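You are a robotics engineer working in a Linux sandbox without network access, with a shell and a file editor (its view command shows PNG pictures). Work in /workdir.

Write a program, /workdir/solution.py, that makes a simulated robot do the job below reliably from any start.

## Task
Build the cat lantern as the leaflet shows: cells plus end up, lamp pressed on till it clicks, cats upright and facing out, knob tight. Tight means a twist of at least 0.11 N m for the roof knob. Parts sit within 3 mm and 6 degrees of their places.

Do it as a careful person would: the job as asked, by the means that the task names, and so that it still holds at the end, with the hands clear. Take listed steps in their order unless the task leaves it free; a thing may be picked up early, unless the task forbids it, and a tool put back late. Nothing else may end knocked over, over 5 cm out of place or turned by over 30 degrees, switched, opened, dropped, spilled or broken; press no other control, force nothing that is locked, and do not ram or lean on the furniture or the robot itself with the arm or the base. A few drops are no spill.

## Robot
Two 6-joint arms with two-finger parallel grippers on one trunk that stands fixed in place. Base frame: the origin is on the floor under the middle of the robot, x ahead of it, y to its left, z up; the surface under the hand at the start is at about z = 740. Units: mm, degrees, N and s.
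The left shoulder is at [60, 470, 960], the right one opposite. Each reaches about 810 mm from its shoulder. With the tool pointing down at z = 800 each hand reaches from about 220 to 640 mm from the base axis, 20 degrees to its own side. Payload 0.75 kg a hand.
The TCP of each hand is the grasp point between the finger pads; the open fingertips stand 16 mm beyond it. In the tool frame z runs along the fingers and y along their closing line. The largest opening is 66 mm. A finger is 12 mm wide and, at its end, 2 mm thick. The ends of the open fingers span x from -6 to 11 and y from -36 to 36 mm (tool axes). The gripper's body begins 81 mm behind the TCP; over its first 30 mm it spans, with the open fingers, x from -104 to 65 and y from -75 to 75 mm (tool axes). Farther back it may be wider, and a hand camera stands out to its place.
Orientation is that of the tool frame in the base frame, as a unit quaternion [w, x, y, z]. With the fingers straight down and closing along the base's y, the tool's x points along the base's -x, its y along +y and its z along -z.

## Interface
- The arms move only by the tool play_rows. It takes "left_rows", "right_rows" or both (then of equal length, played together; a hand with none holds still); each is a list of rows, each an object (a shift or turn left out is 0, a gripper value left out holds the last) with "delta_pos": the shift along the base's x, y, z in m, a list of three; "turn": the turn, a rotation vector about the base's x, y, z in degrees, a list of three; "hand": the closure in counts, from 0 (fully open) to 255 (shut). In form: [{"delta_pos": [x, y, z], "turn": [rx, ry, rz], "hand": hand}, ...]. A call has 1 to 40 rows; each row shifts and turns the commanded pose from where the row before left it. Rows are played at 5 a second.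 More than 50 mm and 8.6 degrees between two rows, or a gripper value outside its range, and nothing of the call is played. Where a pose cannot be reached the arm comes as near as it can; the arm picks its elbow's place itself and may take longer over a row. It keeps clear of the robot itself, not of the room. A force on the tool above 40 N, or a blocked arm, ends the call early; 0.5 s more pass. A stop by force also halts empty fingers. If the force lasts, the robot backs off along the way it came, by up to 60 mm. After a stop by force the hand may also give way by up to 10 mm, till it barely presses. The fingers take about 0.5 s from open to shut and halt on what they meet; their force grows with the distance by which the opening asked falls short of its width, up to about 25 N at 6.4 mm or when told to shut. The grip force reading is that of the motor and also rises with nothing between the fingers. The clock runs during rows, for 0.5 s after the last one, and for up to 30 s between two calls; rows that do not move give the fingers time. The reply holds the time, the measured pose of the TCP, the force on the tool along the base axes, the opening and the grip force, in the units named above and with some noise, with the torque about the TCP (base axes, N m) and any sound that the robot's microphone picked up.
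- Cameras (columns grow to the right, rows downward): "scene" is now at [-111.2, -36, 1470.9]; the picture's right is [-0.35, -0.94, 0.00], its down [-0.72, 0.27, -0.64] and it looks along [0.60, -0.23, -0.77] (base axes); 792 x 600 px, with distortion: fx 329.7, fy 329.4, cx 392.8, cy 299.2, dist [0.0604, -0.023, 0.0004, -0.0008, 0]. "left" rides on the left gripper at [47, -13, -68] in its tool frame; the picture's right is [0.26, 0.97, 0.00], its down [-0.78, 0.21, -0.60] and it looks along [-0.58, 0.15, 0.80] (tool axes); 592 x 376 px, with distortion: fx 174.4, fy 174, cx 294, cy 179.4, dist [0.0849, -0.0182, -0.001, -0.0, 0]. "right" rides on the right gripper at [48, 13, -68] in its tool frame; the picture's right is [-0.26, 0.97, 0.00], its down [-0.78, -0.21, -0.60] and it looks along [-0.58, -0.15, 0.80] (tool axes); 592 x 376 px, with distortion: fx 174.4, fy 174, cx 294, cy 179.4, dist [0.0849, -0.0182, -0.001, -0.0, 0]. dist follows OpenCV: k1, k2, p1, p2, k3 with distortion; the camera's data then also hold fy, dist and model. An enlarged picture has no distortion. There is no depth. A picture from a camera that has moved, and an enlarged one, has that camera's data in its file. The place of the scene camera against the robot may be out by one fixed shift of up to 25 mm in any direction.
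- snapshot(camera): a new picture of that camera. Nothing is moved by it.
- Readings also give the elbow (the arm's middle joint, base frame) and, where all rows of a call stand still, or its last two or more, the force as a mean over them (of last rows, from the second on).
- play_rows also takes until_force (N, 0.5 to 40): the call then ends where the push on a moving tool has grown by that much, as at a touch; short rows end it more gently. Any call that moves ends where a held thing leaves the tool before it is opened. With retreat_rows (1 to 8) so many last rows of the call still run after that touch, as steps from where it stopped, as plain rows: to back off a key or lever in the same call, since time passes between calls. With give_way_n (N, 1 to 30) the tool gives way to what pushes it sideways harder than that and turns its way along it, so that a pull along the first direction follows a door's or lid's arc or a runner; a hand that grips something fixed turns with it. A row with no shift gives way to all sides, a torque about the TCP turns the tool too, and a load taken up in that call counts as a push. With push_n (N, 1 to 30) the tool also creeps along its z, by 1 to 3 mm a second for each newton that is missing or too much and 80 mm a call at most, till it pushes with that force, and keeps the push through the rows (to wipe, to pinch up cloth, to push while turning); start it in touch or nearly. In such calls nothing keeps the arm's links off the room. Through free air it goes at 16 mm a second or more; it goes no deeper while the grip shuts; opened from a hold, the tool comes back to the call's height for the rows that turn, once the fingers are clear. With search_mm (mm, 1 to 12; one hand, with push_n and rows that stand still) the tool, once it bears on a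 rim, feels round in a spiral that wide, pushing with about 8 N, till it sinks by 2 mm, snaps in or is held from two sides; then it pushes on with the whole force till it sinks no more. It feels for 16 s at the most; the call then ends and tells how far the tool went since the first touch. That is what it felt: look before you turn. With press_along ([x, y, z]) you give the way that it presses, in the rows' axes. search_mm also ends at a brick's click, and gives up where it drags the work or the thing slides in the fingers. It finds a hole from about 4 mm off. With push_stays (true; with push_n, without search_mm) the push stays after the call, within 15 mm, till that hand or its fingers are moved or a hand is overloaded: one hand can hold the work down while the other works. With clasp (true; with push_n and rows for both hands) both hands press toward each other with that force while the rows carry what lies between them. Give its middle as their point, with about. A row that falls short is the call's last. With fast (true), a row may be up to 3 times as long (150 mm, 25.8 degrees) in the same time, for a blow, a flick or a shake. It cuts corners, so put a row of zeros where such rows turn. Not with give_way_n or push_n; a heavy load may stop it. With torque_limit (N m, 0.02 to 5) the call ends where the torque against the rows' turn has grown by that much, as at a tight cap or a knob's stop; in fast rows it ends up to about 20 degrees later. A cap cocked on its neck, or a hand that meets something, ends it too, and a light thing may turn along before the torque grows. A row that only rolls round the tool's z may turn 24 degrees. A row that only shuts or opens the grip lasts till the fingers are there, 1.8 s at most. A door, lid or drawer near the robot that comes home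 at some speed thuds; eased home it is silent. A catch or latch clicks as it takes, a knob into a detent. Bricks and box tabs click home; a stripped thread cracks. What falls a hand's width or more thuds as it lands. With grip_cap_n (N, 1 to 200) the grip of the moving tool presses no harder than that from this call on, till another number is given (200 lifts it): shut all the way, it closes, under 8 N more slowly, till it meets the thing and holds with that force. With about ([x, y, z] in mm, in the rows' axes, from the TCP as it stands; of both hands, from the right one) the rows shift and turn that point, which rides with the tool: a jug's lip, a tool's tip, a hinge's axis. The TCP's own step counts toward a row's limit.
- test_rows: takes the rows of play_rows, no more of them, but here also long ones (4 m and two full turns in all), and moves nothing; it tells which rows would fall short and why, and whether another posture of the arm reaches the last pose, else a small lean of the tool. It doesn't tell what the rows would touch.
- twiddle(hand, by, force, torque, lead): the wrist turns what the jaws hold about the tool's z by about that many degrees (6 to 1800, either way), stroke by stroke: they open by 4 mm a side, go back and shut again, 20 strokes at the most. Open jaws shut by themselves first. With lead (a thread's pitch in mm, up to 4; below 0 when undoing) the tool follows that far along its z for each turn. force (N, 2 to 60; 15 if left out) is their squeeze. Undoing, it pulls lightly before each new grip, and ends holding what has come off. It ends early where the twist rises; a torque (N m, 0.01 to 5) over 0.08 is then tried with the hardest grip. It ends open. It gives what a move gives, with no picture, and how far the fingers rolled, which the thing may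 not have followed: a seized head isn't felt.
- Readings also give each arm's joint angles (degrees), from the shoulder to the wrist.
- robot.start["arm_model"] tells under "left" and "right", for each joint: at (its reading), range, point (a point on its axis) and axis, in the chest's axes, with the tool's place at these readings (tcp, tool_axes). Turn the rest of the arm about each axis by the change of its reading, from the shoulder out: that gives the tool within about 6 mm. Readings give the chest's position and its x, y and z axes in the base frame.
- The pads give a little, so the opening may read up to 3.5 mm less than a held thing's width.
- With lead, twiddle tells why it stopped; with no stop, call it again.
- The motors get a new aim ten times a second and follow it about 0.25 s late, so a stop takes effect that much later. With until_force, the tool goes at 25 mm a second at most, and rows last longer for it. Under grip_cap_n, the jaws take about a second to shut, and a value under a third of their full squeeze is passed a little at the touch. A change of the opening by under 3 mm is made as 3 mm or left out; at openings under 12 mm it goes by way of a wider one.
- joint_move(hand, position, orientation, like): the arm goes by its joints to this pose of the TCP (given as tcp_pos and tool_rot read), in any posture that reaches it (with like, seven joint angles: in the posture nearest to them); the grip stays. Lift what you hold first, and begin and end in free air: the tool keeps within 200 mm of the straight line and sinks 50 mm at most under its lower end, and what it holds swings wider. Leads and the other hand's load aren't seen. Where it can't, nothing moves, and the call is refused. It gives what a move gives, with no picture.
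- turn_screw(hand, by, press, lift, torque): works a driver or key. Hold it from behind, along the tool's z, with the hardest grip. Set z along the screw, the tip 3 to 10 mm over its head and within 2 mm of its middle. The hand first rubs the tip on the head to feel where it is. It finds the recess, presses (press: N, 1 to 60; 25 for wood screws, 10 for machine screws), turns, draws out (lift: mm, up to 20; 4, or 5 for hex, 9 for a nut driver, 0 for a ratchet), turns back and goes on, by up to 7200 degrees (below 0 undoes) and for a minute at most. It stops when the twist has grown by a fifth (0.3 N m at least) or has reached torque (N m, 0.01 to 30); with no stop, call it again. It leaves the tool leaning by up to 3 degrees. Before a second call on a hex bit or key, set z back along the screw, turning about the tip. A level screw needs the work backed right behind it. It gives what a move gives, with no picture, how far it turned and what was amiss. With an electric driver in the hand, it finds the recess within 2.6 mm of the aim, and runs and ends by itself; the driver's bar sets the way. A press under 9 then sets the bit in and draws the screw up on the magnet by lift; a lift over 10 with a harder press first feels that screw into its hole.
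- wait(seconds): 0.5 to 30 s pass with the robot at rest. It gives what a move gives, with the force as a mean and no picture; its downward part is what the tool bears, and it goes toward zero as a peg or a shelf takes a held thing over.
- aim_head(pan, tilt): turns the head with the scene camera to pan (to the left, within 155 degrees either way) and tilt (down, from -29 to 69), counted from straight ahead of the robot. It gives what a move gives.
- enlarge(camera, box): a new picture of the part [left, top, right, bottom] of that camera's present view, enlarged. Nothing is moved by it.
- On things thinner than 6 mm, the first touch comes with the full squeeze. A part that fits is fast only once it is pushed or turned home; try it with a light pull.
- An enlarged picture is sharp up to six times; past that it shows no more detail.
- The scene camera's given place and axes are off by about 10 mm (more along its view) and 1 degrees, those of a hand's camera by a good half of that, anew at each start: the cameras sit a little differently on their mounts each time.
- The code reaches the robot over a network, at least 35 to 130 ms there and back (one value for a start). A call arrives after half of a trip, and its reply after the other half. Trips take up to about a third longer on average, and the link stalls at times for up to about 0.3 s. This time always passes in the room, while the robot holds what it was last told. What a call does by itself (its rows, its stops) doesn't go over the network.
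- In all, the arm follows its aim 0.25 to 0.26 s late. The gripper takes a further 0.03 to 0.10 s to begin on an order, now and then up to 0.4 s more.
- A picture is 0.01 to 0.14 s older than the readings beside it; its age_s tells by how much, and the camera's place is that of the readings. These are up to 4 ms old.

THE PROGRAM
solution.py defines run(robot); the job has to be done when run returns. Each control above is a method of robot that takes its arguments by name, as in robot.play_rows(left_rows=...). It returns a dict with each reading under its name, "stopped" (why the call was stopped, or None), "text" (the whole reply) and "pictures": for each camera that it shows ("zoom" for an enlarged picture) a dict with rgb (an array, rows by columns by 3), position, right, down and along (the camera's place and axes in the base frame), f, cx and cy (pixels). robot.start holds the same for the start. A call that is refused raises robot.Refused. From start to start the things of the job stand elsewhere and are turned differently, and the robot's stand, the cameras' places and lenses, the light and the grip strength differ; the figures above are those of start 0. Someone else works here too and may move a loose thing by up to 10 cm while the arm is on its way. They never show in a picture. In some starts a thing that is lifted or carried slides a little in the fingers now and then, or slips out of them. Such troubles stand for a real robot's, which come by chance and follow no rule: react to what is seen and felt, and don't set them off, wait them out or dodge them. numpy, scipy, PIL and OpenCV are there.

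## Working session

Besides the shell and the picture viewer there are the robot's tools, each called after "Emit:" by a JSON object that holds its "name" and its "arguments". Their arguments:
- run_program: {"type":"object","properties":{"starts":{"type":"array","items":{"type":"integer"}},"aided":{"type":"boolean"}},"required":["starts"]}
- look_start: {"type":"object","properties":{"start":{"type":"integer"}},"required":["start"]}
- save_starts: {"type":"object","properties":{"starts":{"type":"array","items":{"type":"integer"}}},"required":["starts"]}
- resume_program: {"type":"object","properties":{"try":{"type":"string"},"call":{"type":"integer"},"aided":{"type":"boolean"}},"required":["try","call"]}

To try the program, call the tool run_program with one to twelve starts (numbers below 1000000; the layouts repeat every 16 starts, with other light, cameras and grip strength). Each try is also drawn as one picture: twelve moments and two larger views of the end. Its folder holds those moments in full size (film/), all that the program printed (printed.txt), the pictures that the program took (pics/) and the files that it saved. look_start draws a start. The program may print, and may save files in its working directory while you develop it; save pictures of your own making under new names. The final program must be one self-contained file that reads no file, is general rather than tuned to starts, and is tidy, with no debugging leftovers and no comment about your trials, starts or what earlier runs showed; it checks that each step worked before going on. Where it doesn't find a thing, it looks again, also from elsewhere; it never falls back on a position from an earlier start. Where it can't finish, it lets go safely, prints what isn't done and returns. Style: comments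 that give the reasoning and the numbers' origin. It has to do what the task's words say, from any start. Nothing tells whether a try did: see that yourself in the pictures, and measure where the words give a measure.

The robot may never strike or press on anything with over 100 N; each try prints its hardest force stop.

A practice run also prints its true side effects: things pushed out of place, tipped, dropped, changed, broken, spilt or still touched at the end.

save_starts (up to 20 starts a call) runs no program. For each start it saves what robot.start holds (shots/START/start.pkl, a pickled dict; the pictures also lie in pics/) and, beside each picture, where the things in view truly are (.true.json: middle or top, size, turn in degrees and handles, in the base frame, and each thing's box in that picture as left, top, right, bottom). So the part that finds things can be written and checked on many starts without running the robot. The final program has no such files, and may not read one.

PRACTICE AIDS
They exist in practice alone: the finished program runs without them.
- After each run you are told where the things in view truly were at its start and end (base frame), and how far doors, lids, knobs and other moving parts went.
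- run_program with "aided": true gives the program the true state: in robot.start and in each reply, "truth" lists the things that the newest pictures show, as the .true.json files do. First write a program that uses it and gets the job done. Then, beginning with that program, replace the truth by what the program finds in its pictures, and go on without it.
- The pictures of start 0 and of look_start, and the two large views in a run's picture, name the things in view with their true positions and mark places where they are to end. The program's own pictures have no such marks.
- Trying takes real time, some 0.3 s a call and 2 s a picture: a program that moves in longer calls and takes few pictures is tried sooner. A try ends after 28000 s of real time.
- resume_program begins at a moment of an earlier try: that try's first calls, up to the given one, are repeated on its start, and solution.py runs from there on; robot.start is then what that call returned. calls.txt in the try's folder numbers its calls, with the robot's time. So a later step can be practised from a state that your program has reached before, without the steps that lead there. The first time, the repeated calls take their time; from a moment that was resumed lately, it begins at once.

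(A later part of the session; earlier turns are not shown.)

```bash
cd /workdir && cat src/60_bench.py
```

```text
# ---------------------------------------------------------------- looking and moving at the bench

class Trouble(Exception):
    """A step did not work."""


UPRIGHT = pose(R=turn(Y * 180))                  # the tool pointing straight down


def pointing(azimuth, tilt, roll=0):
    """The tool's axes when it leans out by tilt toward azimuth, rolled about its own z."""
    return about(2, azimuth) @ about(1, 180 - tilt) @ about(2, roll)


def around(point, size):
    """The corners of a box that reaches so far from a point."""
    return point + (np.indices((2, 2, 2)).reshape(3, -1).T * 2 - 1) * np.array(size)


class Bench:
    """The robot, the board before it and the things that are known to be there."""

    def __init__(self, robot):
        self.robot = robot
        self.arms = [Arm(robot, 'right'), Arm(robot, 'left')]
        self.eye = Frame(np.eye(4))
        self.deck = Frame(np.eye(4), shape=DECK)
        self.board, self.base = Frame(at(), shape=BOARD), Frame(at(), shape=BASE)
        self.leaflet = Frame(at(*LEAFLET_REST), shape=WEDGE)
        self.parts, self.surveyed = kit_in_holders(), False

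    def other(self, arm):
        return self.arms[arm is self.arms[0]]

    def solids(self):
        return [self.board, self.base, self.deck, *self.parts, *self.arms[0].body, *self.arms[1].body]

    def room(self, without=(), besides=()):
        things = [p for p in self.parts if p.parent is None and p not in without]
        return Room([self.board, self.base, self.deck, self.leaflet, *things, *besides])

    def look(self, arm, points=None, most=6):
        """A picture from an arm's camera, or the scene camera, enlarged on these points."""
        name, camera = (arm.side, arm.camera) if arm else ('scene', self.eye)
        lens = self.robot.start['pictures'][name]
        size = np.array(lens['rgb'].shape[1::-1])
        middle, half = size / 2, size / 2
        if points is not None:
            seen = carry(inv(camera.place()), points)
            flat = np.clip(seen[:, :2] / np.maximum(seen[:, 2:], 1), -2, 2)
            pixels = flat * (1 + lens['dist'][0] * (flat ** 2).sum(1, keepdims=True)) * lens['f']
            pixels = np.clip(pixels + [lens['cx'], lens['cy']], 0, size)
            half = half * np.clip(((np.ptp(pixels, axis=0) + 12) / size).max(), 1 / most, 1)
            middle = np.clip((pixels.min(0) + pixels.max(0)) / 2, half, size - half)
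        reply = self.robot.enlarge(camera=name, box=np.round(np.r_[middle - half, middle + half]).astype(int).tolist())
        return View(reply['pictures']['zoom'], camera)

    def rest_joints(self, arm):
        """Beside the board's end and high over it, where the arm hides nothing from the scene camera."""
        return joints_for(pose((235, 20 * arm.sign, 110), pointing(0, 10)))

    def rest(self, arm):
        if np.abs(arm.q - self.rest_joints(arm)).max() > 3:
            self.travel(arm, self.rest_joints(arm))

    def passable(self, arm, path, room, crowd, berth):
        """Whether the arm and what it holds keep clear along these joint readings, by this share of the margins."""
        poses = np.array([arm.tool_at(q) for q in path])
        tips, roots, palm = hand_points(arm.side, arm.width)
        load = [carry(p.T, p.points) for p in self.parts if p.parent is arm.tool]
        forearms = np.array([T @ arm.wrist(q) for T, q in zip(poses, path)])
        bodies = [(poses, np.concatenate([tips[::3], roots, *load]), 4), (poses, palm, 6), (forearms, FOREARM_POINTS, 10)]
        # Fast rows cut corners, so the farther from its ends, the wider a berth the path needs.
        gone = norm(poses[:, None, :3, 3] - poses[[0, -1], :3, 3], axis=2).min(1)
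        for frames, points, least in bodies:
            for far, margin in ((-1, least), (15, 8), (30, 12), (45, 18)):
                if not room.clear(frames[1:][gone[1:] > far], points, int(margin * berth)).all():
                    return False
            placed = points[::3] @ frames[:, :3, :3].transpose(0, 2, 1) + frames[:, None, :3, 3]
            gaps = crowd.query(placed, distance_upper_bound=41)[0].min(1)
            if (gaps < np.clip(gone * 0.6, 10, 40) * berth)[1:].any():
                return False
        return True

    def travel(self, arm, goal):
        """Takes an arm to these joint readings: straight if it can, else over the things or round them."""
        room, other = self.room(), self.other(arm)
        crowd = cKDTree(np.concatenate(
            [carry(other.tool.T, np.concatenate(hand_points(other.side, other.width))),
             carry(other.forearm.T, FOREARM_POINTS),
             *(carry(p.place(), p.points) for p in self.parts if p.parent is other.tool)]))

        def moved(q, rise, back):
            T = arm.tool_at(q)
            for inward in range(0, 200, 15):
                near = arm.joints(shifted(T, Z * rise - T[:3, 2] * back - inward * heading(q[0])))
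                if near[2] > LOWEST[2]:
                    break
            return np.clip(near, LOWEST, HIGHEST)

        detours = [[]]
        for rise, back in ((50, 0), (0, 70), (100, 0), (50, 120), (160, 0)):
            first, last = moved(arm.q, rise, back), moved(goal, rise, back)
            detours += [[first], [last], [first, last]]
        detours += [[first, self.rest_joints(arm), last] for first, last in detours[3::3]]
        # Among tall things the hand may have to go and come along its fingers.
        outs, ins = ([], [moved(arm.q, 0, 35)]), ([goal], [moved(goal, 0, 35), goal])
        routes = [out + detour + last for detour in detours for out in outs for last in ins]
        arm.goal = goal
        # Where there is no wide way, a narrow one is taken slowly.
        for berth, stops in ((berth, stops) for berth in (1, 0.5) for stops in routes):
            # About 10 mm lie between the checked poses, by how far a degree of each joint takes the hand.
            path = np.concatenate([np.linspace(a, b, int(np.abs((b - a) * [9, 9, 7, 4, 4, 2]).max() / 10) + 2)[1:]
                                   for a, b in zip([arm.q] + stops, stops)])
            if self.passable(arm, np.r_[[arm.q], path], room, crowd, berth):
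                #dbg dbg('travel',arm.side,len(stops),goal,'NARROW'*(berth<1))
                if arm.swing(stops, berth ** 1.5)['stopped']:
                    raise Trouble(f'the {arm.side} arm met something on its way')
                return
        raise Trouble(f'no clear way for the {arm.side} arm')

    def find_board(self):
        """Clears the view, and finds the board with the scene camera."""
        for arm in self.arms:
            arm.swing([self.rest_joints(arm)])
        self.robot.aim_head(pan=0, tilt=50)
        for _ in range(3):
            picture = self.robot.enlarge(camera='scene', box=[132, 90, 660, 490])['pictures']['zoom']
            # The search spans 220 mm round the middle of both arms' reach, over a table 740 mm high.
            self.eye.T = at(-430, 60, TABLE_Z - 740) @ camera_pose(picture)
            things = [self.board, self.base, *self.parts]
            if register(View(picture, self.eye), self.eye, things, [], 220) > 0.45:
                break
        else:
            raise Trouble('the board with the kit is not in view')
        self.find_leaflet(View(picture, self.eye))
        self.deck.T = self.eye.T @ inv(camera_pose(picture))
        self.deck.T = at(*self.deck.T[:2, 3], TABLE_Z - 740, bearing(self.deck.T[:, 0]))
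        for arm in self.arms:
            arm.stand = self.deck.T @ arm.shoulder
            arm.update()

    def find_leaflet(self, view):
        """Puts the leaflet in place of the wedge that has stood for it."""
        tries = [Frame(at(*LEAFLET_REST) @ at(y=y), spread((20, 25, 0.3), (0.1, 0.5, 6)), shape=LEAFLET) for y in (-60, 0, 60)]
        fits = [fit([view], [leaflet], [leaflet], self.parts)[0] for leaflet in tries]
        #dbg dbg('leaflet',fits,tries[np.argmax(fits)].T[:3,3])
        if max(fits) > 0.75:
            self.leaflet = tries[np.argmax(fits)]

    def calibrate(self, arm):
        """Looks at the board with the wrist in several postures."""
        things = [self.board, self.base, *self.parts]
        aim = np.array([10, 190, 20] if arm.sign > 0 else [0, -40, 10])
        outward = bearing(aim - arm.stand[:3, 3])
        for aside, tilt, roll in ((0, 25, 0), (0, 45, 75), (50, 40, -20), (-45, 35, 10), (0, 15, -80), (0, 55, -10)):
            R = pointing(outward + aside * arm.sign, tilt, roll)
            poses = np.array([pose(aim - R[:, 2] * far, R) for far in range(150, 330, 15)])
            good = (room_in_joints(arm.joints(poses)) > 0) & self.room().takes_hand(poses, arm.side, WIDEST, (60, 60, 60))
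            if not good.any():
                continue
            self.travel(arm, arm.joints(poses[good][0]))
            view = self.look(arm, around(aim, (110, 110, 20)), most=1.6)
            if arm.sightings:
                arm.tool.cov = arm.tool_doubt()
                agree, _, (arm.tool.cov,) = fit([view], things, [arm.tool], self.solids())
            else:
                agree = register(view, arm.tool, things, arm.body, 100)
            #dbg dbg('cal',arm.side,agree,change_of(arm.tool_at(arm.q),arm.tool.T)); keep(view,things,self.solids(),'cal')
            if agree > 0.45:
                arm.calibrate()
            arm.update()
        if len(arm.sightings) < 4:
            raise Trouble(f'the {arm.side} camera does not make out the board')
        self.deck.T = arm.base() @ inv(arm.shoulder)

    def vantage(self, arm, point, eyes):
        """Joint readings that put an arm's camera at one of these places, with the point in plain view."""
        outward = bearing(point - arm.stand[:3, 3])
        turns = np.array([pointing(outward + aside, tilt, roll) for aside in (0, -40, 40, -90, 90)
                          for tilt in range(0, 80, 15) for roll in range(-150, 151, 30)])
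        poses = np.tile(np.eye(4), (len(eyes), len(turns), 1, 1))
        poses[..., :3, :3] = turns
        poses[..., :3, 3] = np.array(eyes)[:, None] - turns @ arm.camera.T[:3, 3]
        poses = poses.reshape(-1, 4, 4)
        # The fingers fill the picture's lower part, so the point should show well above its middle.
        lenses = poses @ arm.camera.T
        seen = unit(((point - lenses[:, :3, 3])[:, None] @ lenses[:, :3, :3])[:, 0])
        aslant = np.arccos(seen @ unit(np.array([0, -0.42, 1]))) / RAD
        q = arm.joints(poses)
        cost = aslant + 0.1 * np.abs(q - arm.q).max(1) + 10 * (np.arange(len(poses)) // len(turns))
        good = np.flatnonzero((aslant < 20) & (room_in_joints(q) > 0))
        good = good[self.room().takes_hand(poses[good], arm.side, arm.width, (25, 25, 25))]
        return q[good[np.argmin(cost[good])]] if len(good) else None

    def covers(self):
        return [self.deck, *self.arms[0].body, *self.arms[1].body]

    def known(self):
        return [self.board, self.base, *self.parts] + [self.leaflet] * (self.leaflet.shape is LEAFLET)

    def locate_tool(self, arm, view):
        """Finds an arm's pose from the known things in a view of its camera, and learns from it.

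        Returns False if the things should show in the view, but do not.
        """
        arm.tool.cov = arm.tool_doubt() + SCATTER
        things = [self.board, self.base, *(p for p in self.parts if p.parent is None)]
        agree, count, (cov,) = fit([view], things, [arm.tool], self.solids())
        #dbg dbg('  tool',arm.side,agree,count,change_of(arm.tool_at(arm.q),arm.tool.T))
        if agree < 0.45 or count < 150:
            arm.update()
            return count < 150
        seen, arm.tool.cov = arm.camera.place(), cov
        arm.calibrate()
        arm.anchor(seen)
        return True

    def follow_board(self):
        """The board slides under a sideways push of some newtons; then all else moves against it."""
        view = self.look(None, around(0 * Z, (BOARD_X, BOARD_Y, 0)))
        room = Frame(np.eye(4))
        view.camera = Frame(self.eye.T, parent=room)
        for shift, far in ((1.5, False), (12, False), (5, True)):
            room.T, room.cov = np.eye(4), spread((shift, shift, 0.02), (0.002, 0.002, shift / 6))
            if far:
                room.T = board_offset(view, [self.board, self.base], self.covers(), 120, range(-30, 31, 3))[0]
            agree = fit([view], [self.board, self.base], [room], self.solids())[0]
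            if agree > 0.5:
                break
        moved = norm(change_of(np.eye(4), room.T) * [1, 1, 0, 0, 0, BOARD_Y * RAD])
        #dbg if moved>.3 or agree<.6: dbg('  board',agree,change_of(np.eye(4), room.T))
        if agree > 0.5 and moved > 0.7:
            for arm in self.arms:
                arm.shift(room.T)
            beside = [p for p in self.parts if p.parent is None and (np.abs(p.middle()[:2]) > [BOARD_X, BOARD_Y]).any()]
            for thing in [self.eye, self.deck, self.leaflet, *beside]:
                thing.T = room.T @ thing.T

    def overview(self):
        """Enlarged pictures of the whole table from the scene camera, whose pose they refine."""
        for arm in self.arms:
            self.rest(arm)
            # Wide open, the fingers hide least from the hand's camera.
            if arm.width < WIDEST - 2:
                arm.grip(WIDEST)
        if self.surveyed:
            self.follow_board()
        self.surveyed = True
        views = [self.look(None, around((x, y, 0), (120, 165, 0))).freeze(self.covers())
                 for x in (-125, 85) for y in (-330, 0, 330)]
        for _ in range(2):
            self.eye.cov = transfer(self.eye.T) @ spread(1.5, 0.5) @ transfer(self.eye.T).T
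            fit(views, [self.board, self.base, *self.parts], [self.eye], [], wide=False)
        return views

    def near_view(self, arm, point, eyes, size):
        """A view round a point from the first of these places that an arm's camera reaches, in a list; else none."""
        q = self.vantage(arm, point, eyes)
        if q is None:
            return []
        try:
            self.rest(self.other(arm))
            self.travel(arm, q)
        except Trouble:
            return []
        view = self.look(arm, around(point, size), most=3)
        self.locate_tool(arm, view)
        return [note_light(view.freeze(self.covers()), self.board, self.known())]

    def views_from_above(self, points):
        """Views of these points of the table, each taken by the nearer arm."""
        views = []
        for arm in self.arms:
            for point in (np.array([x, y, 10]) for x, y in points if (y > 50) == (arm.sign > 0)):
                home = unit((arm.stand[:3, 3] - point) * [1, 1, 0])
                views += self.near_view(arm, point, [point + Z * 220 + home * k for k in (0, 50, 100, 160)], (125, 125, 20))
        return views

    def second_look(self, part):
        """A slanting view of a part from near by, from a side where little hides it."""
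        room, points, middle = Room(self.known()), carry(part.T, part.points[::7]), part.middle()

        def hidden(eye):
            lines = points + np.linspace(0.02, 1, 60)[:, None, None] * (eye - points)
            return round((room.height(lines) > lines[..., 2]).any(0).mean(), 1)

        eyes = sorted((middle + (110 + part.shape.radius) * unit(heading(azimuth) + Z * slope)
                       for slope in (1, 2) for azimuth in range(0, 360, 30)), key=hidden)
        arms = sorted(self.arms, key=lambda arm: norm(arm.stand[:3, 3] - middle))
        size = 30 + part.shape.radius
        return self.near_view(arms[0], middle, eyes, size) or self.near_view(arms[1], middle, eyes, size)

    def search(self, wanted, hints=()):
        """Finds parts of the wanted kinds.  hints are parts in poses where one may well be; it looks there first."""
        wanted, found, doubtful, checked = list(wanted), [], [], []
        points = [(x, y) for x, ys in ((-150, (-300, -70, 140, 350)), (90, (-300, -70, 140, 300, 420))) for y in ys]
        for hint in hints:
            hint.cov = doubt_at(hint, 1.5, (2, 2, 6))
        if hints:
            points.sort(key=lambda point: norm(point - hints[0].middle()[:2]))
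        elsewhere = [(x, y) for x in (-190, -30, 140) for y in (-400, -185, 35, 245, 450)]
        tiles = [note_light(view, self.board, self.known()) for view in self.overview()]
        views = list(tiles)

        def is_new(part, others):
            return part.kind in wanted and not any(overlap(part, other) for other in others)

        def take(searched, least, hints):
            """Accepts the guesses that rate over least, and keeps weaker ones for a second look."""
            room = Room([thing for thing in self.known() if thing not in found])
            for seen, part in identify(wanted, searched, views, self.known(), room, hints) if wanted else []:
                if seen > least and is_new(part, self.parts):
                    #dbg dbg('found',part.kind.name,seen,part.middle(),angle_between(part.T[:3,2],Z))
                    wanted.remove(part.kind)
                    self.parts.append(part)
                    found.append(part)
                elif seen > 0.2:
                    doubtful.append((seen, part))

        # Stray edges of like colour can bear out nearly half of an outline, so a sure find needs more than that.
        for batch in (points[:2], points[2:], elsewhere) if hints else (points, elsewhere):
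            above = self.views_from_above(batch) if wanted else []
            views += above
            for k, searched in enumerate([tiles] + [[view] for view in above]):
                take(searched, 0.56, () if k else hints)
            most = len(checked) + 2 + 2 * len(wanted)
            for seen, part in sorted(doubtful, key=lambda guess: -guess[0]):
                if len(checked) < most and is_new(part, self.parts + [c for c in checked if c.kind is part.kind]):
                    #dbg dbg('doubtful',part.kind.name,seen,part.middle(),angle_between(part.T[:3,2],Z))
                    checked.append(part)
                    near = self.second_look(part)
                    #dbg for v in near: keep(v,[part],self.known(),'second')
                    views += near
                    take(near, 0.5, [part])
        take(views, 0.42, hints)
        if wanted:
            raise Trouble(f'a {wanted[0].name} is nowhere to be seen')
        return found

    def measure(self, arm, part, guesses, bearers=(), focus=None):
        """Measures a part against an arm's tool; returns whether it is made out.

        guesses are poses with their covariances, the likeliest first; a later one has to fit clearly
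        better.  The hand's camera gives the finest measure across its view, and the scene camera the depth.
        """
        part.T = guesses[0][0]
        wide = self.look(arm, around(part.middle(), 110), most=1.6)
        if not self.locate_tool(arm, wide):
            self.follow_board()
            self.locate_tool(arm, wide)
        points = np.concatenate([carry(part.place() @ inv(part.T) @ T, part.points[::5]) for T, _ in guesses])
        views = [self.look(None, points), self.look(arm, np.r_[points, around(part.middle(), 20)], most=5)]
        if focus is not None:
            views.append(self.look(arm, focus, most=5))
        # The scene camera's pose was found on the board, and holds less well high over it.
        eye = views[0].camera = Frame(self.eye.T, spread(0.3 + max(part.middle()[2], 0) / 300, 0.001))
        solids, weights = self.solids(), [0.5, 1, 1][:len(views)]

        def agreement():
            agree = [Outline(view, [part], solids).agreement() for view in views]
            #dbg part.note=[(round(float(a.mean()),2),len(a)) for a in agree if len(a)]
            return np.dot(weights, [a.sum() for a in agree]) / (np.dot(weights, [len(a) for a in agree]) + 15)

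        tried = []
        for part.T, part.cov in guesses:
            fit(views, [part], [part], solids)
            if part.kind is PANELS and find_slide(part, views, solids):
                fit(views, [part], [part], solids, wide=False)
            tried.append((agreement() - 0.05 * bool(tried), part.T, part.cov))
            if max(t[0] for t in tried) > (0.6 if tried[1:] and part.kind is not PANELS else 0.82):
                break
        _, part.T, part.cov = max(tried, key=lambda t: t[0])
        if part.kind is POSTS:
            find_slide(part, views, solids)
            if focus is None:
                find_spin(part, views, solids)
        for bearer in bearers:
            fit(views, [bearer], [bearer], solids)
        arm.tool.cov = SCATTER
        things = [self.board, self.base, part, *bearers]
        fit(views + [wide], things, [arm.tool, eye, part, *bearers], solids, wide=False)
        arm.anchor(arm.camera.place())
        seen = agreement() > 0.42
        #dbg dbg('  measure',part.kind.name,part.note,np.array([t[0] for t in tried]),change_of(guesses[0][0],part.T))
        #dbg for v in views: keep(v,things,solids,part.kind.name)
        if not seen:
            part.T = guesses[0][0]
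        return seen
```

```bash
cd /workdir && cat src/65_planning.py src/52_parts.py src/50_room.py
```

```text
# ---------------------------------------------------------------- choosing grips
# The kit lies mostly on the left and the lantern on the right, and with the tool upright
# neither arm reaches both.  So every grip is rated for each arm where a part lies and where it
# belongs.  If no one grip serves for both, the part is set down on the way and taken anew, or
# passed from hand to hand.

GAP = 12             # the open fingers are this much wider than the part
BACK = 40            # the fingers come and go by this much along their length
PASSING = 6          # what passing a part costs, against about 1 for leaning the tool by 30 degrees
RELAY = 3.5          # what setting it down and taking it anew costs
LEAD = 1.25          # the pitch of the knob's thread, as on any M8 stud


def opened(width):
    """Openings under 12 mm are reached by way of wider ones, so they are not asked for."""
    return np.clip(width + GAP, 15, WIDEST)


def strain(arm, q):
    """What a posture costs: joints near their ends, a twisted wrist, and having failed in it before.

    As the elbow straightens from about 58 degrees, the soft joints hold the tool ever less well.
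    """
    slack = room_in_joints(q)
    cost = (np.maximum(10 - slack, 0) ** 2 / 40 + np.maximum(58 - q[..., 2], 0) ** 2 / 70
            + (np.abs(q[..., 3]) + np.abs(q[..., 5])) / 300
            + sum(4 * (np.abs(q - failed).max(-1) < 15) for failed in arm.shunned))
    return np.where(slack > 0, cost, np.inf)


def effort(arm, room, poses, widths, moves):
    """What it costs to work at each of these tool poses; infinite where the arm cannot.

    moves lists the way there and back as (rise, mm back along the tool, whether the hand is open).
    """
    shape, poses = poses.shape[:-2], poses.reshape(-1, 4, 4)
    widths = np.broadcast_to(widths, shape).ravel()
    legs = [shifted(poses @ at(z=-back), Z * rise) for rise, back, _ in moves]
    q = np.array([arm.joints(leg) for leg in legs])
    cost = strain(arm, q).max(0) + (angle_between(poses[:, :3, 2], -Z) / 30) ** 2
    # Near a straight wrist a short move would whirl the forearm round.
    cost[np.ptp(q, axis=0).max(1) > 40] = np.inf
    good = np.isfinite(cost)
    for margins, fine in (((1, 2, 5), np.inf), ((2, 4, 8), 8), ((3, 6, 12), 1.5), ((5, 9, 16), 0.7)):
        for leg, joints, (_, _, is_open) in zip(legs, q, moves):
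            for width in np.unique(widths):
                mine = good & (widths == width)
                good[mine] = room.takes_hand(leg[mine], arm.side, opened(width) if is_open else width, margins)
            good[good] = room.clear(leg[good] @ arm.wrist(joints[good]), FOREARM_POINTS, 16)
        cost[~good] += fine
    return cost.reshape(shape)


def headroom(kind, T, room):
    """How far a part must rise from a pose to be 8 mm clear of everything."""
    points = carry(T, kind.points)
    return max(20, (room.height(points, 8) - points[:, 2]).max() + 8)


def pick_efforts(arm, room, part):
    """The cost of taking a part, for each of its grips and each turn that maps it on itself."""
    kind = part.kind
    rise = headroom(kind, part.T, room)
    moves = [(0, 0, True), (0, BACK / 2, True), (0, BACK, True), (rise / 2, 0, False), (rise, 0, False)]
    return effort(arm, room, part.T @ kind.turns @ kind.grips[:, None], kind.widths[:, None], moves) + kind.costs[:, None]


def letting_down(rise, drop):
    return [(rise, 0, False), ((rise + drop) / 2, 0, False), (drop, 0, True), (drop, BACK / 2, True), (drop, BACK, True)]


def place_efforts(arm, room, kind, seat, grips, widths):
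    """The cost of seating a part, for each of these grips, each turn and each height of letting go."""
    rise = max(headroom(kind, seat, room), kind.entry + 8)
    poses = seat @ kind.turns @ grips[:, None]
    return np.stack([effort(arm, room, poses, np.reshape(widths, (-1, 1)), letting_down(rise, kind.proud + drop))
                     + drop / 10 for drop in kind.drops], -1)


def parking(bench, kind):
    """Two free spots on the board where a part can stand, as near to both shoulders as may be."""
    x, y = np.array([BOARD_X, BOARD_Y]) - 6 - kind.shape.high[:2].max()
    spots = np.array([at(a, b) for a in np.arange(-x, x, 15) for b in np.arange(-y, y, 15)])
    spots = spots[bench.room().clear(spots, kind.points * [1, 1, 0] + Z * 11, 20)]
    found = []
    for spot in sorted(spots, key=lambda T: max(norm((T - arm.stand)[:2, 3]) for arm in bench.arms)):
        if len(found) < 2 and all(norm(spot - other) > 60 for other in found):
            found.append(spot)
    return found


def best_of(costs):
    """The least cost in a table, and where it stands."""
    return (costs.min(), np.unravel_index(costs.argmin(), costs.shape)) if costs.size else (np.inf, None)


def hands_apart(other, T, side, width):
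    """The least distance from a hand to the points of another.  The palm's points lie far apart, so it needs more."""
    tips, roots, palm = hand_points(side, width)
    gaps = other.query(carry(T, np.concatenate([tips, roots, palm])), distance_upper_bound=22)[0]
    return (np.minimum(gaps, 22) - np.repeat([0, 4, 12], [len(tips), len(roots), len(palm)])).min()


class Ways:
    """What it costs to bring a part to one seat from any grip, with up to two passes."""

    def __init__(self, bench, kind, seat, room, spots=()):
        self.bench, self.kind, self.seat, self.known = bench, kind, seat, {}
        direct = {arm: place_efforts(arm, room, kind, seat, kind.grips, kind.widths).min((1, 2)) + kind.costs
                  for arm in bench.arms}
        self.spots, self.room = spots, room if spots else None
        self.onward = [RELAY + min((pick_efforts(arm, room, Part(kind, spot)).min(1) + direct[arm]).min() for arm in direct)
                       for spot in spots]
        for arm in direct:
            relayed = self.relay(arm, kind.grips, kind.widths).min((0, 2), initial=np.inf)
            direct[arm] = np.minimum(direct[arm], relayed + kind.costs)
        # A first guess at the passes: two hands need about a right angle between them.
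        axes = (kind.turns @ kind.grips[:, None])[..., :3, 2]
        apart = np.einsum('ik,jtk->ijt', axes[:, 0], axes).min(2)
        passing = np.where((apart < 0.6) & (kind.costs < LAST_RESORT), PASSING + 1.5 * (1 + apart) ** 2, np.inf)
        self.hoped = [direct]
        for _ in range(2):
            self.hoped.append({arm: np.minimum(direct[arm], (passing + self.hoped[-1][bench.other(arm)]).min(1))
                               for arm in direct})

    def relay(self, arm, grips, widths):
        """The cost of going on by way of each spot, for each of these grips and each turn."""
        costs = [effort(arm, self.room, spot @ self.kind.turns @ grips[:, None], np.reshape(widths, (-1, 1)),
                        letting_down(25, 0)) + onward for spot, onward in zip(self.spots, self.onward)]
        return np.reshape(costs, (-1, len(grips), self.kind.folds))

    def cost(self, arm, g, passes=2):
        """The cost from holding a part by its grip number g."""
        if (arm, g, passes) not in self.known:
            cost = self.hoped[0][arm][g]
            if self.hoped[passes][arm][g] < cost:
                cost = min(cost, self.meeting(arm, self.kind.grips[g], self.kind.widths[g], passes - 1)[0])
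            self.known[arm, g, passes] = cost
        return self.known[arm, g, passes]

    def meeting(self, giver, grip, width, more=1):
        """The best pass, with so many more to follow at most: cost, giver's tool pose, taker's grip and width."""
        bench, kind, taker = self.bench, self.kind, self.bench.other(giver)
        turns = kind.turns[::1 + kind.folds // 24]
        grips = (turns @ kind.grips[:, None]).reshape(-1, 4, 4)
        hoped = np.repeat(np.where(kind.costs < LAST_RESORT, self.hoped[more][taker], np.inf), len(turns))
        near = np.flatnonzero(np.isfinite(hoped) & (grips[:, :3, 2] @ grip[:3, 2] < 0.6))
        grips, hoped, numbers = grips[near], hoped[near], near // len(turns)
        # The hands meet midway between the shoulders, each from its own side, at any spin about that line.
        across = unit(grips[:, :3, 2] - grip[:3, 2]) * giver.sign
        side = unit(np.cross(across, grips[:, :3, 2] + grip[:3, 2] + 0.01 * grip[:3, 0]))
        middle = (grips[:, :3] @ [*PINCH, 1] + carry(grip, PINCH)) / 2
        spins = pose([-70, bench.deck.T[1, 3], 200], about(1, np.arange(0, 360, 20)))
        places = spins @ inv(pose(middle, np.stack([side, across, np.cross(side, across)], -1)))[:, None]
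        tools = {giver: places @ grip, taker: places @ grips[:, None]}
        postures = sum(strain(arm, arm.joints(T)) + strain(arm, arm.joints(T @ at(z=-BACK))) / 2
                       + np.maximum(T[..., 2, 2], 0) * 4 for arm, T in tools.items())
        costs = PASSING + postures.min(1, initial=np.inf) / 2
        hand = [cKDTree(carry(grip, np.concatenate(hand_points(giver.side, w)))) for w in (width, opened(width))]
        room, best = bench.room(), (np.inf,)
        for k in np.argsort(costs + hoped):
            if costs[k] + hoped[k] >= best[0]:
                break
            # First the taker's open hand comes, then the giver's opens and goes.
            gap, held, spin = 9, kind.widths[numbers[k]], postures[k].argmin()
            for given, G, w in ((0, grips[k], held), (0, grips[k], opened(held)), (1, grips[k], held),
                                (0, grips[k] @ at(z=-15), opened(held)), (1, shifted(grips[k], 15 * grip[:3, 2]), held)):
                gap = min(gap, hands_apart(hand[given], G, taker.side, w)) if gap > 2 else gap
            cost = costs[k] + (9 - gap) ** 2 / 8
            if gap > 2 and cost + hoped[k] < best[0] and all(
                    room.takes_hand(T[k, spin, None], arm.side, WIDEST, (20, 20, 20))[0] for arm, T in tools.items()):
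                cost += self.cost(taker, numbers[k], more)
                if cost < best[0]:
                    best = (cost, tools[giver][k, spin], grips[k], held)
        return best


def in_order(bench, kind, seats):
    """The ways to some seats, in an order that leaves the hand room at all of them.

    It is found backward: the last seat is the one that is easiest with all the others filled.
    """
    seats, ordered = list(seats), []
    spare = [p for p in bench.parts if p.kind is kind and p.seat is None]
    while seats:
        ways = [Ways(bench, kind, seat, bench.room(spare * (not ordered), [
            Part(kind, other) for other in seats if other is not seat])) for seat in seats]
        last = np.argmin([min(costs.min() for costs in w.hoped[0].values()) for w in ways])
        ordered.insert(0, ways[last])
        del seats[last]
    return ordered


def choose(bench, ordered):
    """The part to take for the first of these seats, the arm, the grip and its width."""
    ways, kind = ordered[0], ordered[0].kind
    parts = [p for p in bench.parts if p.kind is kind and p.seat is None]
    parts = [p for p in parts if p.astray] or parts
    # A part that is hemmed in now may be free later, so the later seats count on room all round.
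    room = bench.room(parts)
    later = np.array([[min(*((costs[arm].min(1) + w.hoped[2][arm]).min() for arm in costs), 50) for w in ordered]
                      for costs in ({arm: pick_efforts(arm, room, p) for arm in bench.arms} for p in parts)])[:, 1:]
    options = []
    for k, part in enumerate(parts):
        rest, room = np.delete(later, k, 0), bench.room([part])
        rest = rest[linear_sum_assignment(rest)].sum()
        for arm in bench.arms:
            options += [(rest + costs.min(), part, arm, g, costs.argmin())
                        for g, costs in enumerate(pick_efforts(arm, room, part))]
    best = (np.inf,)
    for cost, part, arm, g, t in sorted(options, key=lambda o: o[0] + ways.hoped[2][o[2]][o[3]]):
        if cost + ways.hoped[2][arm][g] >= best[0] or len(ways.known) > 60 and np.isfinite(best[0]):
            break
        if cost + ways.cost(arm, g) < best[0]:
            best = (cost + ways.cost(arm, g), part, arm, kind.turns[t] @ kind.grips[g], kind.widths[g])
    if len(best) == 1:
        raise Trouble(f'no hand can bring a {kind.name} to its place')
    return best[1:]


def screwed(T, axis, angles):
    """A pose, carried along the knob's thread by these angles.  Below 0 they screw the knob on."""
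    return pose(axis + Z * angles[:, None] * LEAD / 360, about(2, angles)) @ pose(-axis) @ T


def stroke(arm, axis, T, way):
    """Joint readings that take the tool from a pose round the knob's axis, as far as the arm works well.

    A leaning tool swings the wrist out and in.  Near a straight elbow, friction would turn that
    into a rise that lifts the loose roof; so the elbow then has to stay more bent.
    """
    q = arm.joints(screwed(T, axis, np.arange(0, 321, 8) * way))
    bent = q[1:, 2] > 42 + min(angle_between(T[:3, 2], -Z), 13)
    good = bent & (room_in_joints(q[1:]) > 5) & (np.abs(np.diff(q, axis=0)).max(1) < 20)
    return q[1:1 + np.argmin(np.r_[good, False])]


def best_stroke(bench, knob, way, short):
    """The arm and the grip that turn the knob farthest or, for a short turn, that stir shoulder and elbow least."""
    def merit(arm, grip):
        T = knob.T @ grip
        path = np.r_[[arm.joints(T)], stroke(arm, knob.T[:3, 3], T, way)]
        if len(path) < 5:
            return -np.inf
        gain = -2 * np.ptp(path[:3, 1:3], axis=0).max() if short else len(path)
        return gain - angle_between(T[:3, 2], -Z) / 4 - (strain(arm, path[0]) + strain(arm, arm.joints(T @ at(z=-BACK)))) / 4

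    grips = pinches(KNOB_RIM, 0, (0, -8, 8, -16, 16, -25, 25, -35, 35), range(0, 360, 5))
    best = max(((arm, grip) for arm in bench.arms for grip, _, _ in grips), key=lambda option: merit(*option))
    if np.isinf(merit(*best)):
        raise Trouble('no hand can turn the knob')
    return best
# ---------------------------------------------------------------- the kinds of parts

ALL_ROUND = [*range(-165, 181, 15), -7, 7]
FROM_ABOVE = [*range(-30, 31, 15), -7, 7]
KNOB_RIM = Z * 17
UP = np.zeros(3)         # the tilt of a part that stands upright
LAST_RESORT = 10         # the cost of a grip that serves only to get a part off the ground


def pinches(point, width, tilts, yaws=(0,), cost=0):
    """Grips at a point of a part: the tool's pose in the part's frame, the width and a cost.

    The fingers close along the part's y, turned by a yaw; at tilt 0 they come from above.
    """
    turns = np.array([about(2, yaw) @ about(1, 180 - tilt) for yaw in yaws for tilt in tilts])
    return [(G, width, cost) for G in pose(point - turns @ PINCH, turns)]


def by_the_edges(side, lean):
    """The grip on a panel that lies flat, with the fingers' ends halfway down its edges."""
    beyond = 5 * np.cos(lean * RAD) + 5.1 * abs(np.sin(lean * RAD))
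    return pinches(PANEL.middle - X * side * beyond, 46.4, [90 * side + lean], cost=LAST_RESORT + abs(lean) / 10)


class Kind:
    """A shape, how often it repeats in a turn about its z, and the ways to lie and to be held.

    From the height entry over its seat it may first touch the lantern; below caught it is surely
    guided, by parts of the kind bearer or else by the base.  Let go, it stays proud mm over its
    seat; it may be let go at any of the heights in drops over that.
    """

    def __init__(self, name, shape, folds, rests, grips, entry, caught, bearer=None, proud=0, drops=(0,)):
        self.name, self.shape, self.folds = name, shape, folds
        self.entry, self.caught, self.bearer, self.proud, self.drops = entry, caught, bearer, proud, drops
        self.points = sprinkled(shape, 3)
        self.turns = pose(R=about(2, np.arange(folds) * 360 / folds))
        self.rests = [about(2, yaw) @ turn(tilt) for tilt, yaws in rests for yaw in yaws]
        self.stands = rests[0][0] is UP
        self.grips, self.widths, self.costs = (np.array(column) for column in zip(*grips))


class Part(Frame):
    """A part; home is its pose in its holder, if it comes in one.

    It is astray once it has left the place where it was laid out, till it has a seat.  A panel that
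    has fallen is unread till its cat has been seen, since its outline tells neither face nor end.
    """

    def __init__(self, kind, T, at_home=False):
        super().__init__(T, shape=kind.shape)
        self.kind, self.points, self.home = kind, kind.points, T if at_home else None
        self.seat, self.width, self.astray, self.unread = None, None, False, False

    def middle(self):
        return carry(self.place(), self.shape.middle)


CELLS = Kind('cell', CELL, 24, [(UP, [0]), (Y * 90, range(0, 360, 15))],
             [g for z in (41, 25, 10) for g in pinches(Z * z, 14, ALL_ROUND)]
             + pinches(Z * 45, 14, range(-15, 16, 5), cost=1), 18, 14.2)
LAMPS = Kind('lamp', LAMP, 24, [(UP, [0]), (Y * 148, range(0, 360, 30))],
             [g for tilt in FROM_ABOVE for g in pinches(Z * (15 + abs(tilt) / 16), 20, [tilt])]
             + pinches(Z * 6.3, 46, ALL_ROUND, cost=2), 7, 3.4, proud=1.3)
DIFFUSERS = Kind('diffuser', DIFFUSER, 24, [(UP, [0]), (Y * 180, [0]), (Y * 90, range(0, 360, 20))],
                 pinches(Z * 9, 27, ALL_ROUND), 11.3, 6.5, LAMPS)
POSTS = Kind('post', POST, 3, [(Y * 90, range(0, 360, 12)), (UP, [0])],
             [g for z in (74, 50, 26) for g in pinches(Z * z, 17, ALL_ROUND, range(0, 120, 15))], 12, 7.9)
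PANELS = Kind('panel', PANEL, 1, [(Y * 90, range(0, 180, 12))],
              [g for y, z in ((0, 61), (-12, 62), (12, 62), (-14, 44), (14, 44), (-14, 26), (14, 26))
               for g in pinches(Y * y + Z * z, 3, ALL_ROUND + [-52, -37, -22, 22, 37, 52], (90, -90), abs(y) / 30)]
              + [g for side in (1, -1) for lean in FROM_ABOVE for g in by_the_edges(side, lean)],
              79.1, 69, POSTS, drops=(0, 8, 16))
FRAMES = Kind('top frame', FRAME, 6, [(UP, range(0, 60, 5))],
              pinches(X * CORNER * np.cos(30 * RAD) + Z * 5.5, 10, FROM_ABOVE, (90, -90)), 7, 2.5, POSTS)
ROOFS = Kind('roof', ROOF, 6, [(UP, range(0, 60, 5))], pinches(Z * 41.5, 27.7, FROM_ABOVE, [30]), 6.5, 2.8, FRAMES)
KNOBS = Kind('knob', KNOB, 24, [(UP, [0]), (Y * 180, [0]), (Y * 90, range(0, 360, 20)), (Y * 68, range(0, 360, 20))],
             pinches(KNOB_RIM, 26.6, ALL_ROUND), 9.3, 9, ROOFS, proud=7.5)

# The leaflet's steps: the parts' poses in the finished lantern.  A panel's cat is on its -x face.
STEPS = [(CELLS, [at(yaw=120 * k) @ at(CUP, 0, 8.5) for k in range(3)]),
         (LAMPS, [at(z=59.6)]),
         (DIFFUSERS, [at(z=67.9)]),
         (POSTS, [at(yaw=30 + 60 * k) @ at(CORNER, 0, 8.6) for k in range(6)]),
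         (PANELS, [at(yaw=60 * k) @ at(CORNER * np.cos(30 * RAD), 0, 20.4, 180) for k in range(6)]),
         (FRAMES, [at(z=92.5)]),
         (ROOFS, [at(z=93.7)]),
         (KNOBS, [at(z=141.3)])]


# The turns that leave a panel's outline as it is.
FLIPS = [pose(PANEL.middle, turn(axis * 180)) @ pose(-PANEL.middle) for axis in (0 * X, X, Y, Z)]


def kit_in_holders():
    """The parts that come in holders of their own.  The panels lean back in their racks' play."""
    return [Part(FRAMES, at(*FRAME_REST), True), *(Part(POSTS, at(*p, 1, -90), True) for p in POST_HOLDERS),
            *(Part(PANELS, pose((*p, 0.3), turn(Y * 2.3)), True) for p in PANEL_RACKS)]
# ---------------------------------------------------------------- keeping clear

def sprinkled(shape, gap):
    """Points all over a shape, about gap mm apart."""
    points = []
    for a, b, c in shape.triangles:
        steps = np.linspace(0, 1, int(2 * max(norm(b - a), norm(c - a), norm(c - b)) / gap) + 2)
        u, v = (w[np.add.outer(steps, steps) < 1.001, None] for w in np.meshgrid(steps, steps))
        points.append(a + u * (b - a) + v * (c - a))
    points = np.concatenate([shape.triangles.reshape(-1, 3), *points])
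    return points[np.unique(np.floor(points / gap), axis=0, return_index=True)[1]]


TIP_POINTS = sprinkled(FINGERS[0], 3)
TIP_POINTS = TIP_POINTS[TIP_POINTS[:, 2] > -16]
ROOT_POINTS = sprinkled(FINGERS[0], 8)
ROOT_POINTS = ROOT_POINTS[ROOT_POINTS[:, 2] < -14]
PALM_POINTS = {side: sprinkled(shape, 12) for side, shape in PALMS.items()}
FOREARM_POINTS = sprinkled(LOWER_ARM, 22)


def hand_points(side, width):
    """Points on the fingers' ends, on their roots and on the rest of the hand."""
    pairs = [np.r_[p + Y * width / 2, p * [1, -1, 1] - Y * width / 2] for p in (TIP_POINTS, ROOT_POINTS)]
    return [*pairs, PALM_POINTS[side]]


class Room:
    """The height of what stands on the table, in tenths of a mm on a millimetre grid in the board's frame."""

    CORNER, SIZE = np.array([-480, -760]), (900, 1520)

    def __init__(self, things):
        heights = np.full(self.SIZE[::-1], 10 * TABLE_Z, np.int16)
        triangles = np.concatenate([carry(t.place(), t.shape.triangles) for t in things])
        triangles = triangles[np.cross(triangles[:, 1] - triangles[:, 0], triangles[:, 2] - triangles[:, 0])[:, 2] > 1e-6]
        spots = np.round((triangles[..., :2] - self.CORNER) * 16).astype(np.int32)
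        tops = triangles[..., 2].max(1)
        for k in np.argsort(tops):
            cv2.fillConvexPoly(heights, spots[k], round(10 * tops[k]), cv2.LINE_8, 4)
        self.grown = {0: heights}

    def height(self, points, margin=0):
        """The greatest height within margin mm of each point."""
        if margin not in self.grown:
            less = max(m for m in self.grown if m < margin)
            disc = cv2.getStructuringElement(cv2.MORPH_ELLIPSE, (2 * (margin - less) + 1,) * 2)
            self.grown[margin] = cv2.dilate(self.grown[less], disc)
        u, v = (np.clip((points[..., k] - self.CORNER[k] + 0.5).astype(np.int32), 0, self.SIZE[k] - 1) for k in (0, 1))
        return self.grown[margin][v, u] / np.float32(10)

    def clear(self, poses, points, margin):
        """For each pose, whether these points of its frame stay margin mm beside everything, or half that over it."""
        poses = poses.astype(np.float32)
        placed = np.float32(points) @ poses[:, :3, :3].transpose(0, 2, 1) + poses[:, None, :3, 3]
        return (placed[..., 2] > self.height(placed, margin) + margin / 2).all(1)

    def takes_hand(self, poses, side, width, margins):
        """For each tool pose, whether the fingers' ends, their roots and the palm keep their margins."""
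        good = np.ones(len(poses), bool)
        for points, margin in zip(hand_points(side, width), margins):
            good[good] = self.clear(poses[good], points, margin)
        return good
```

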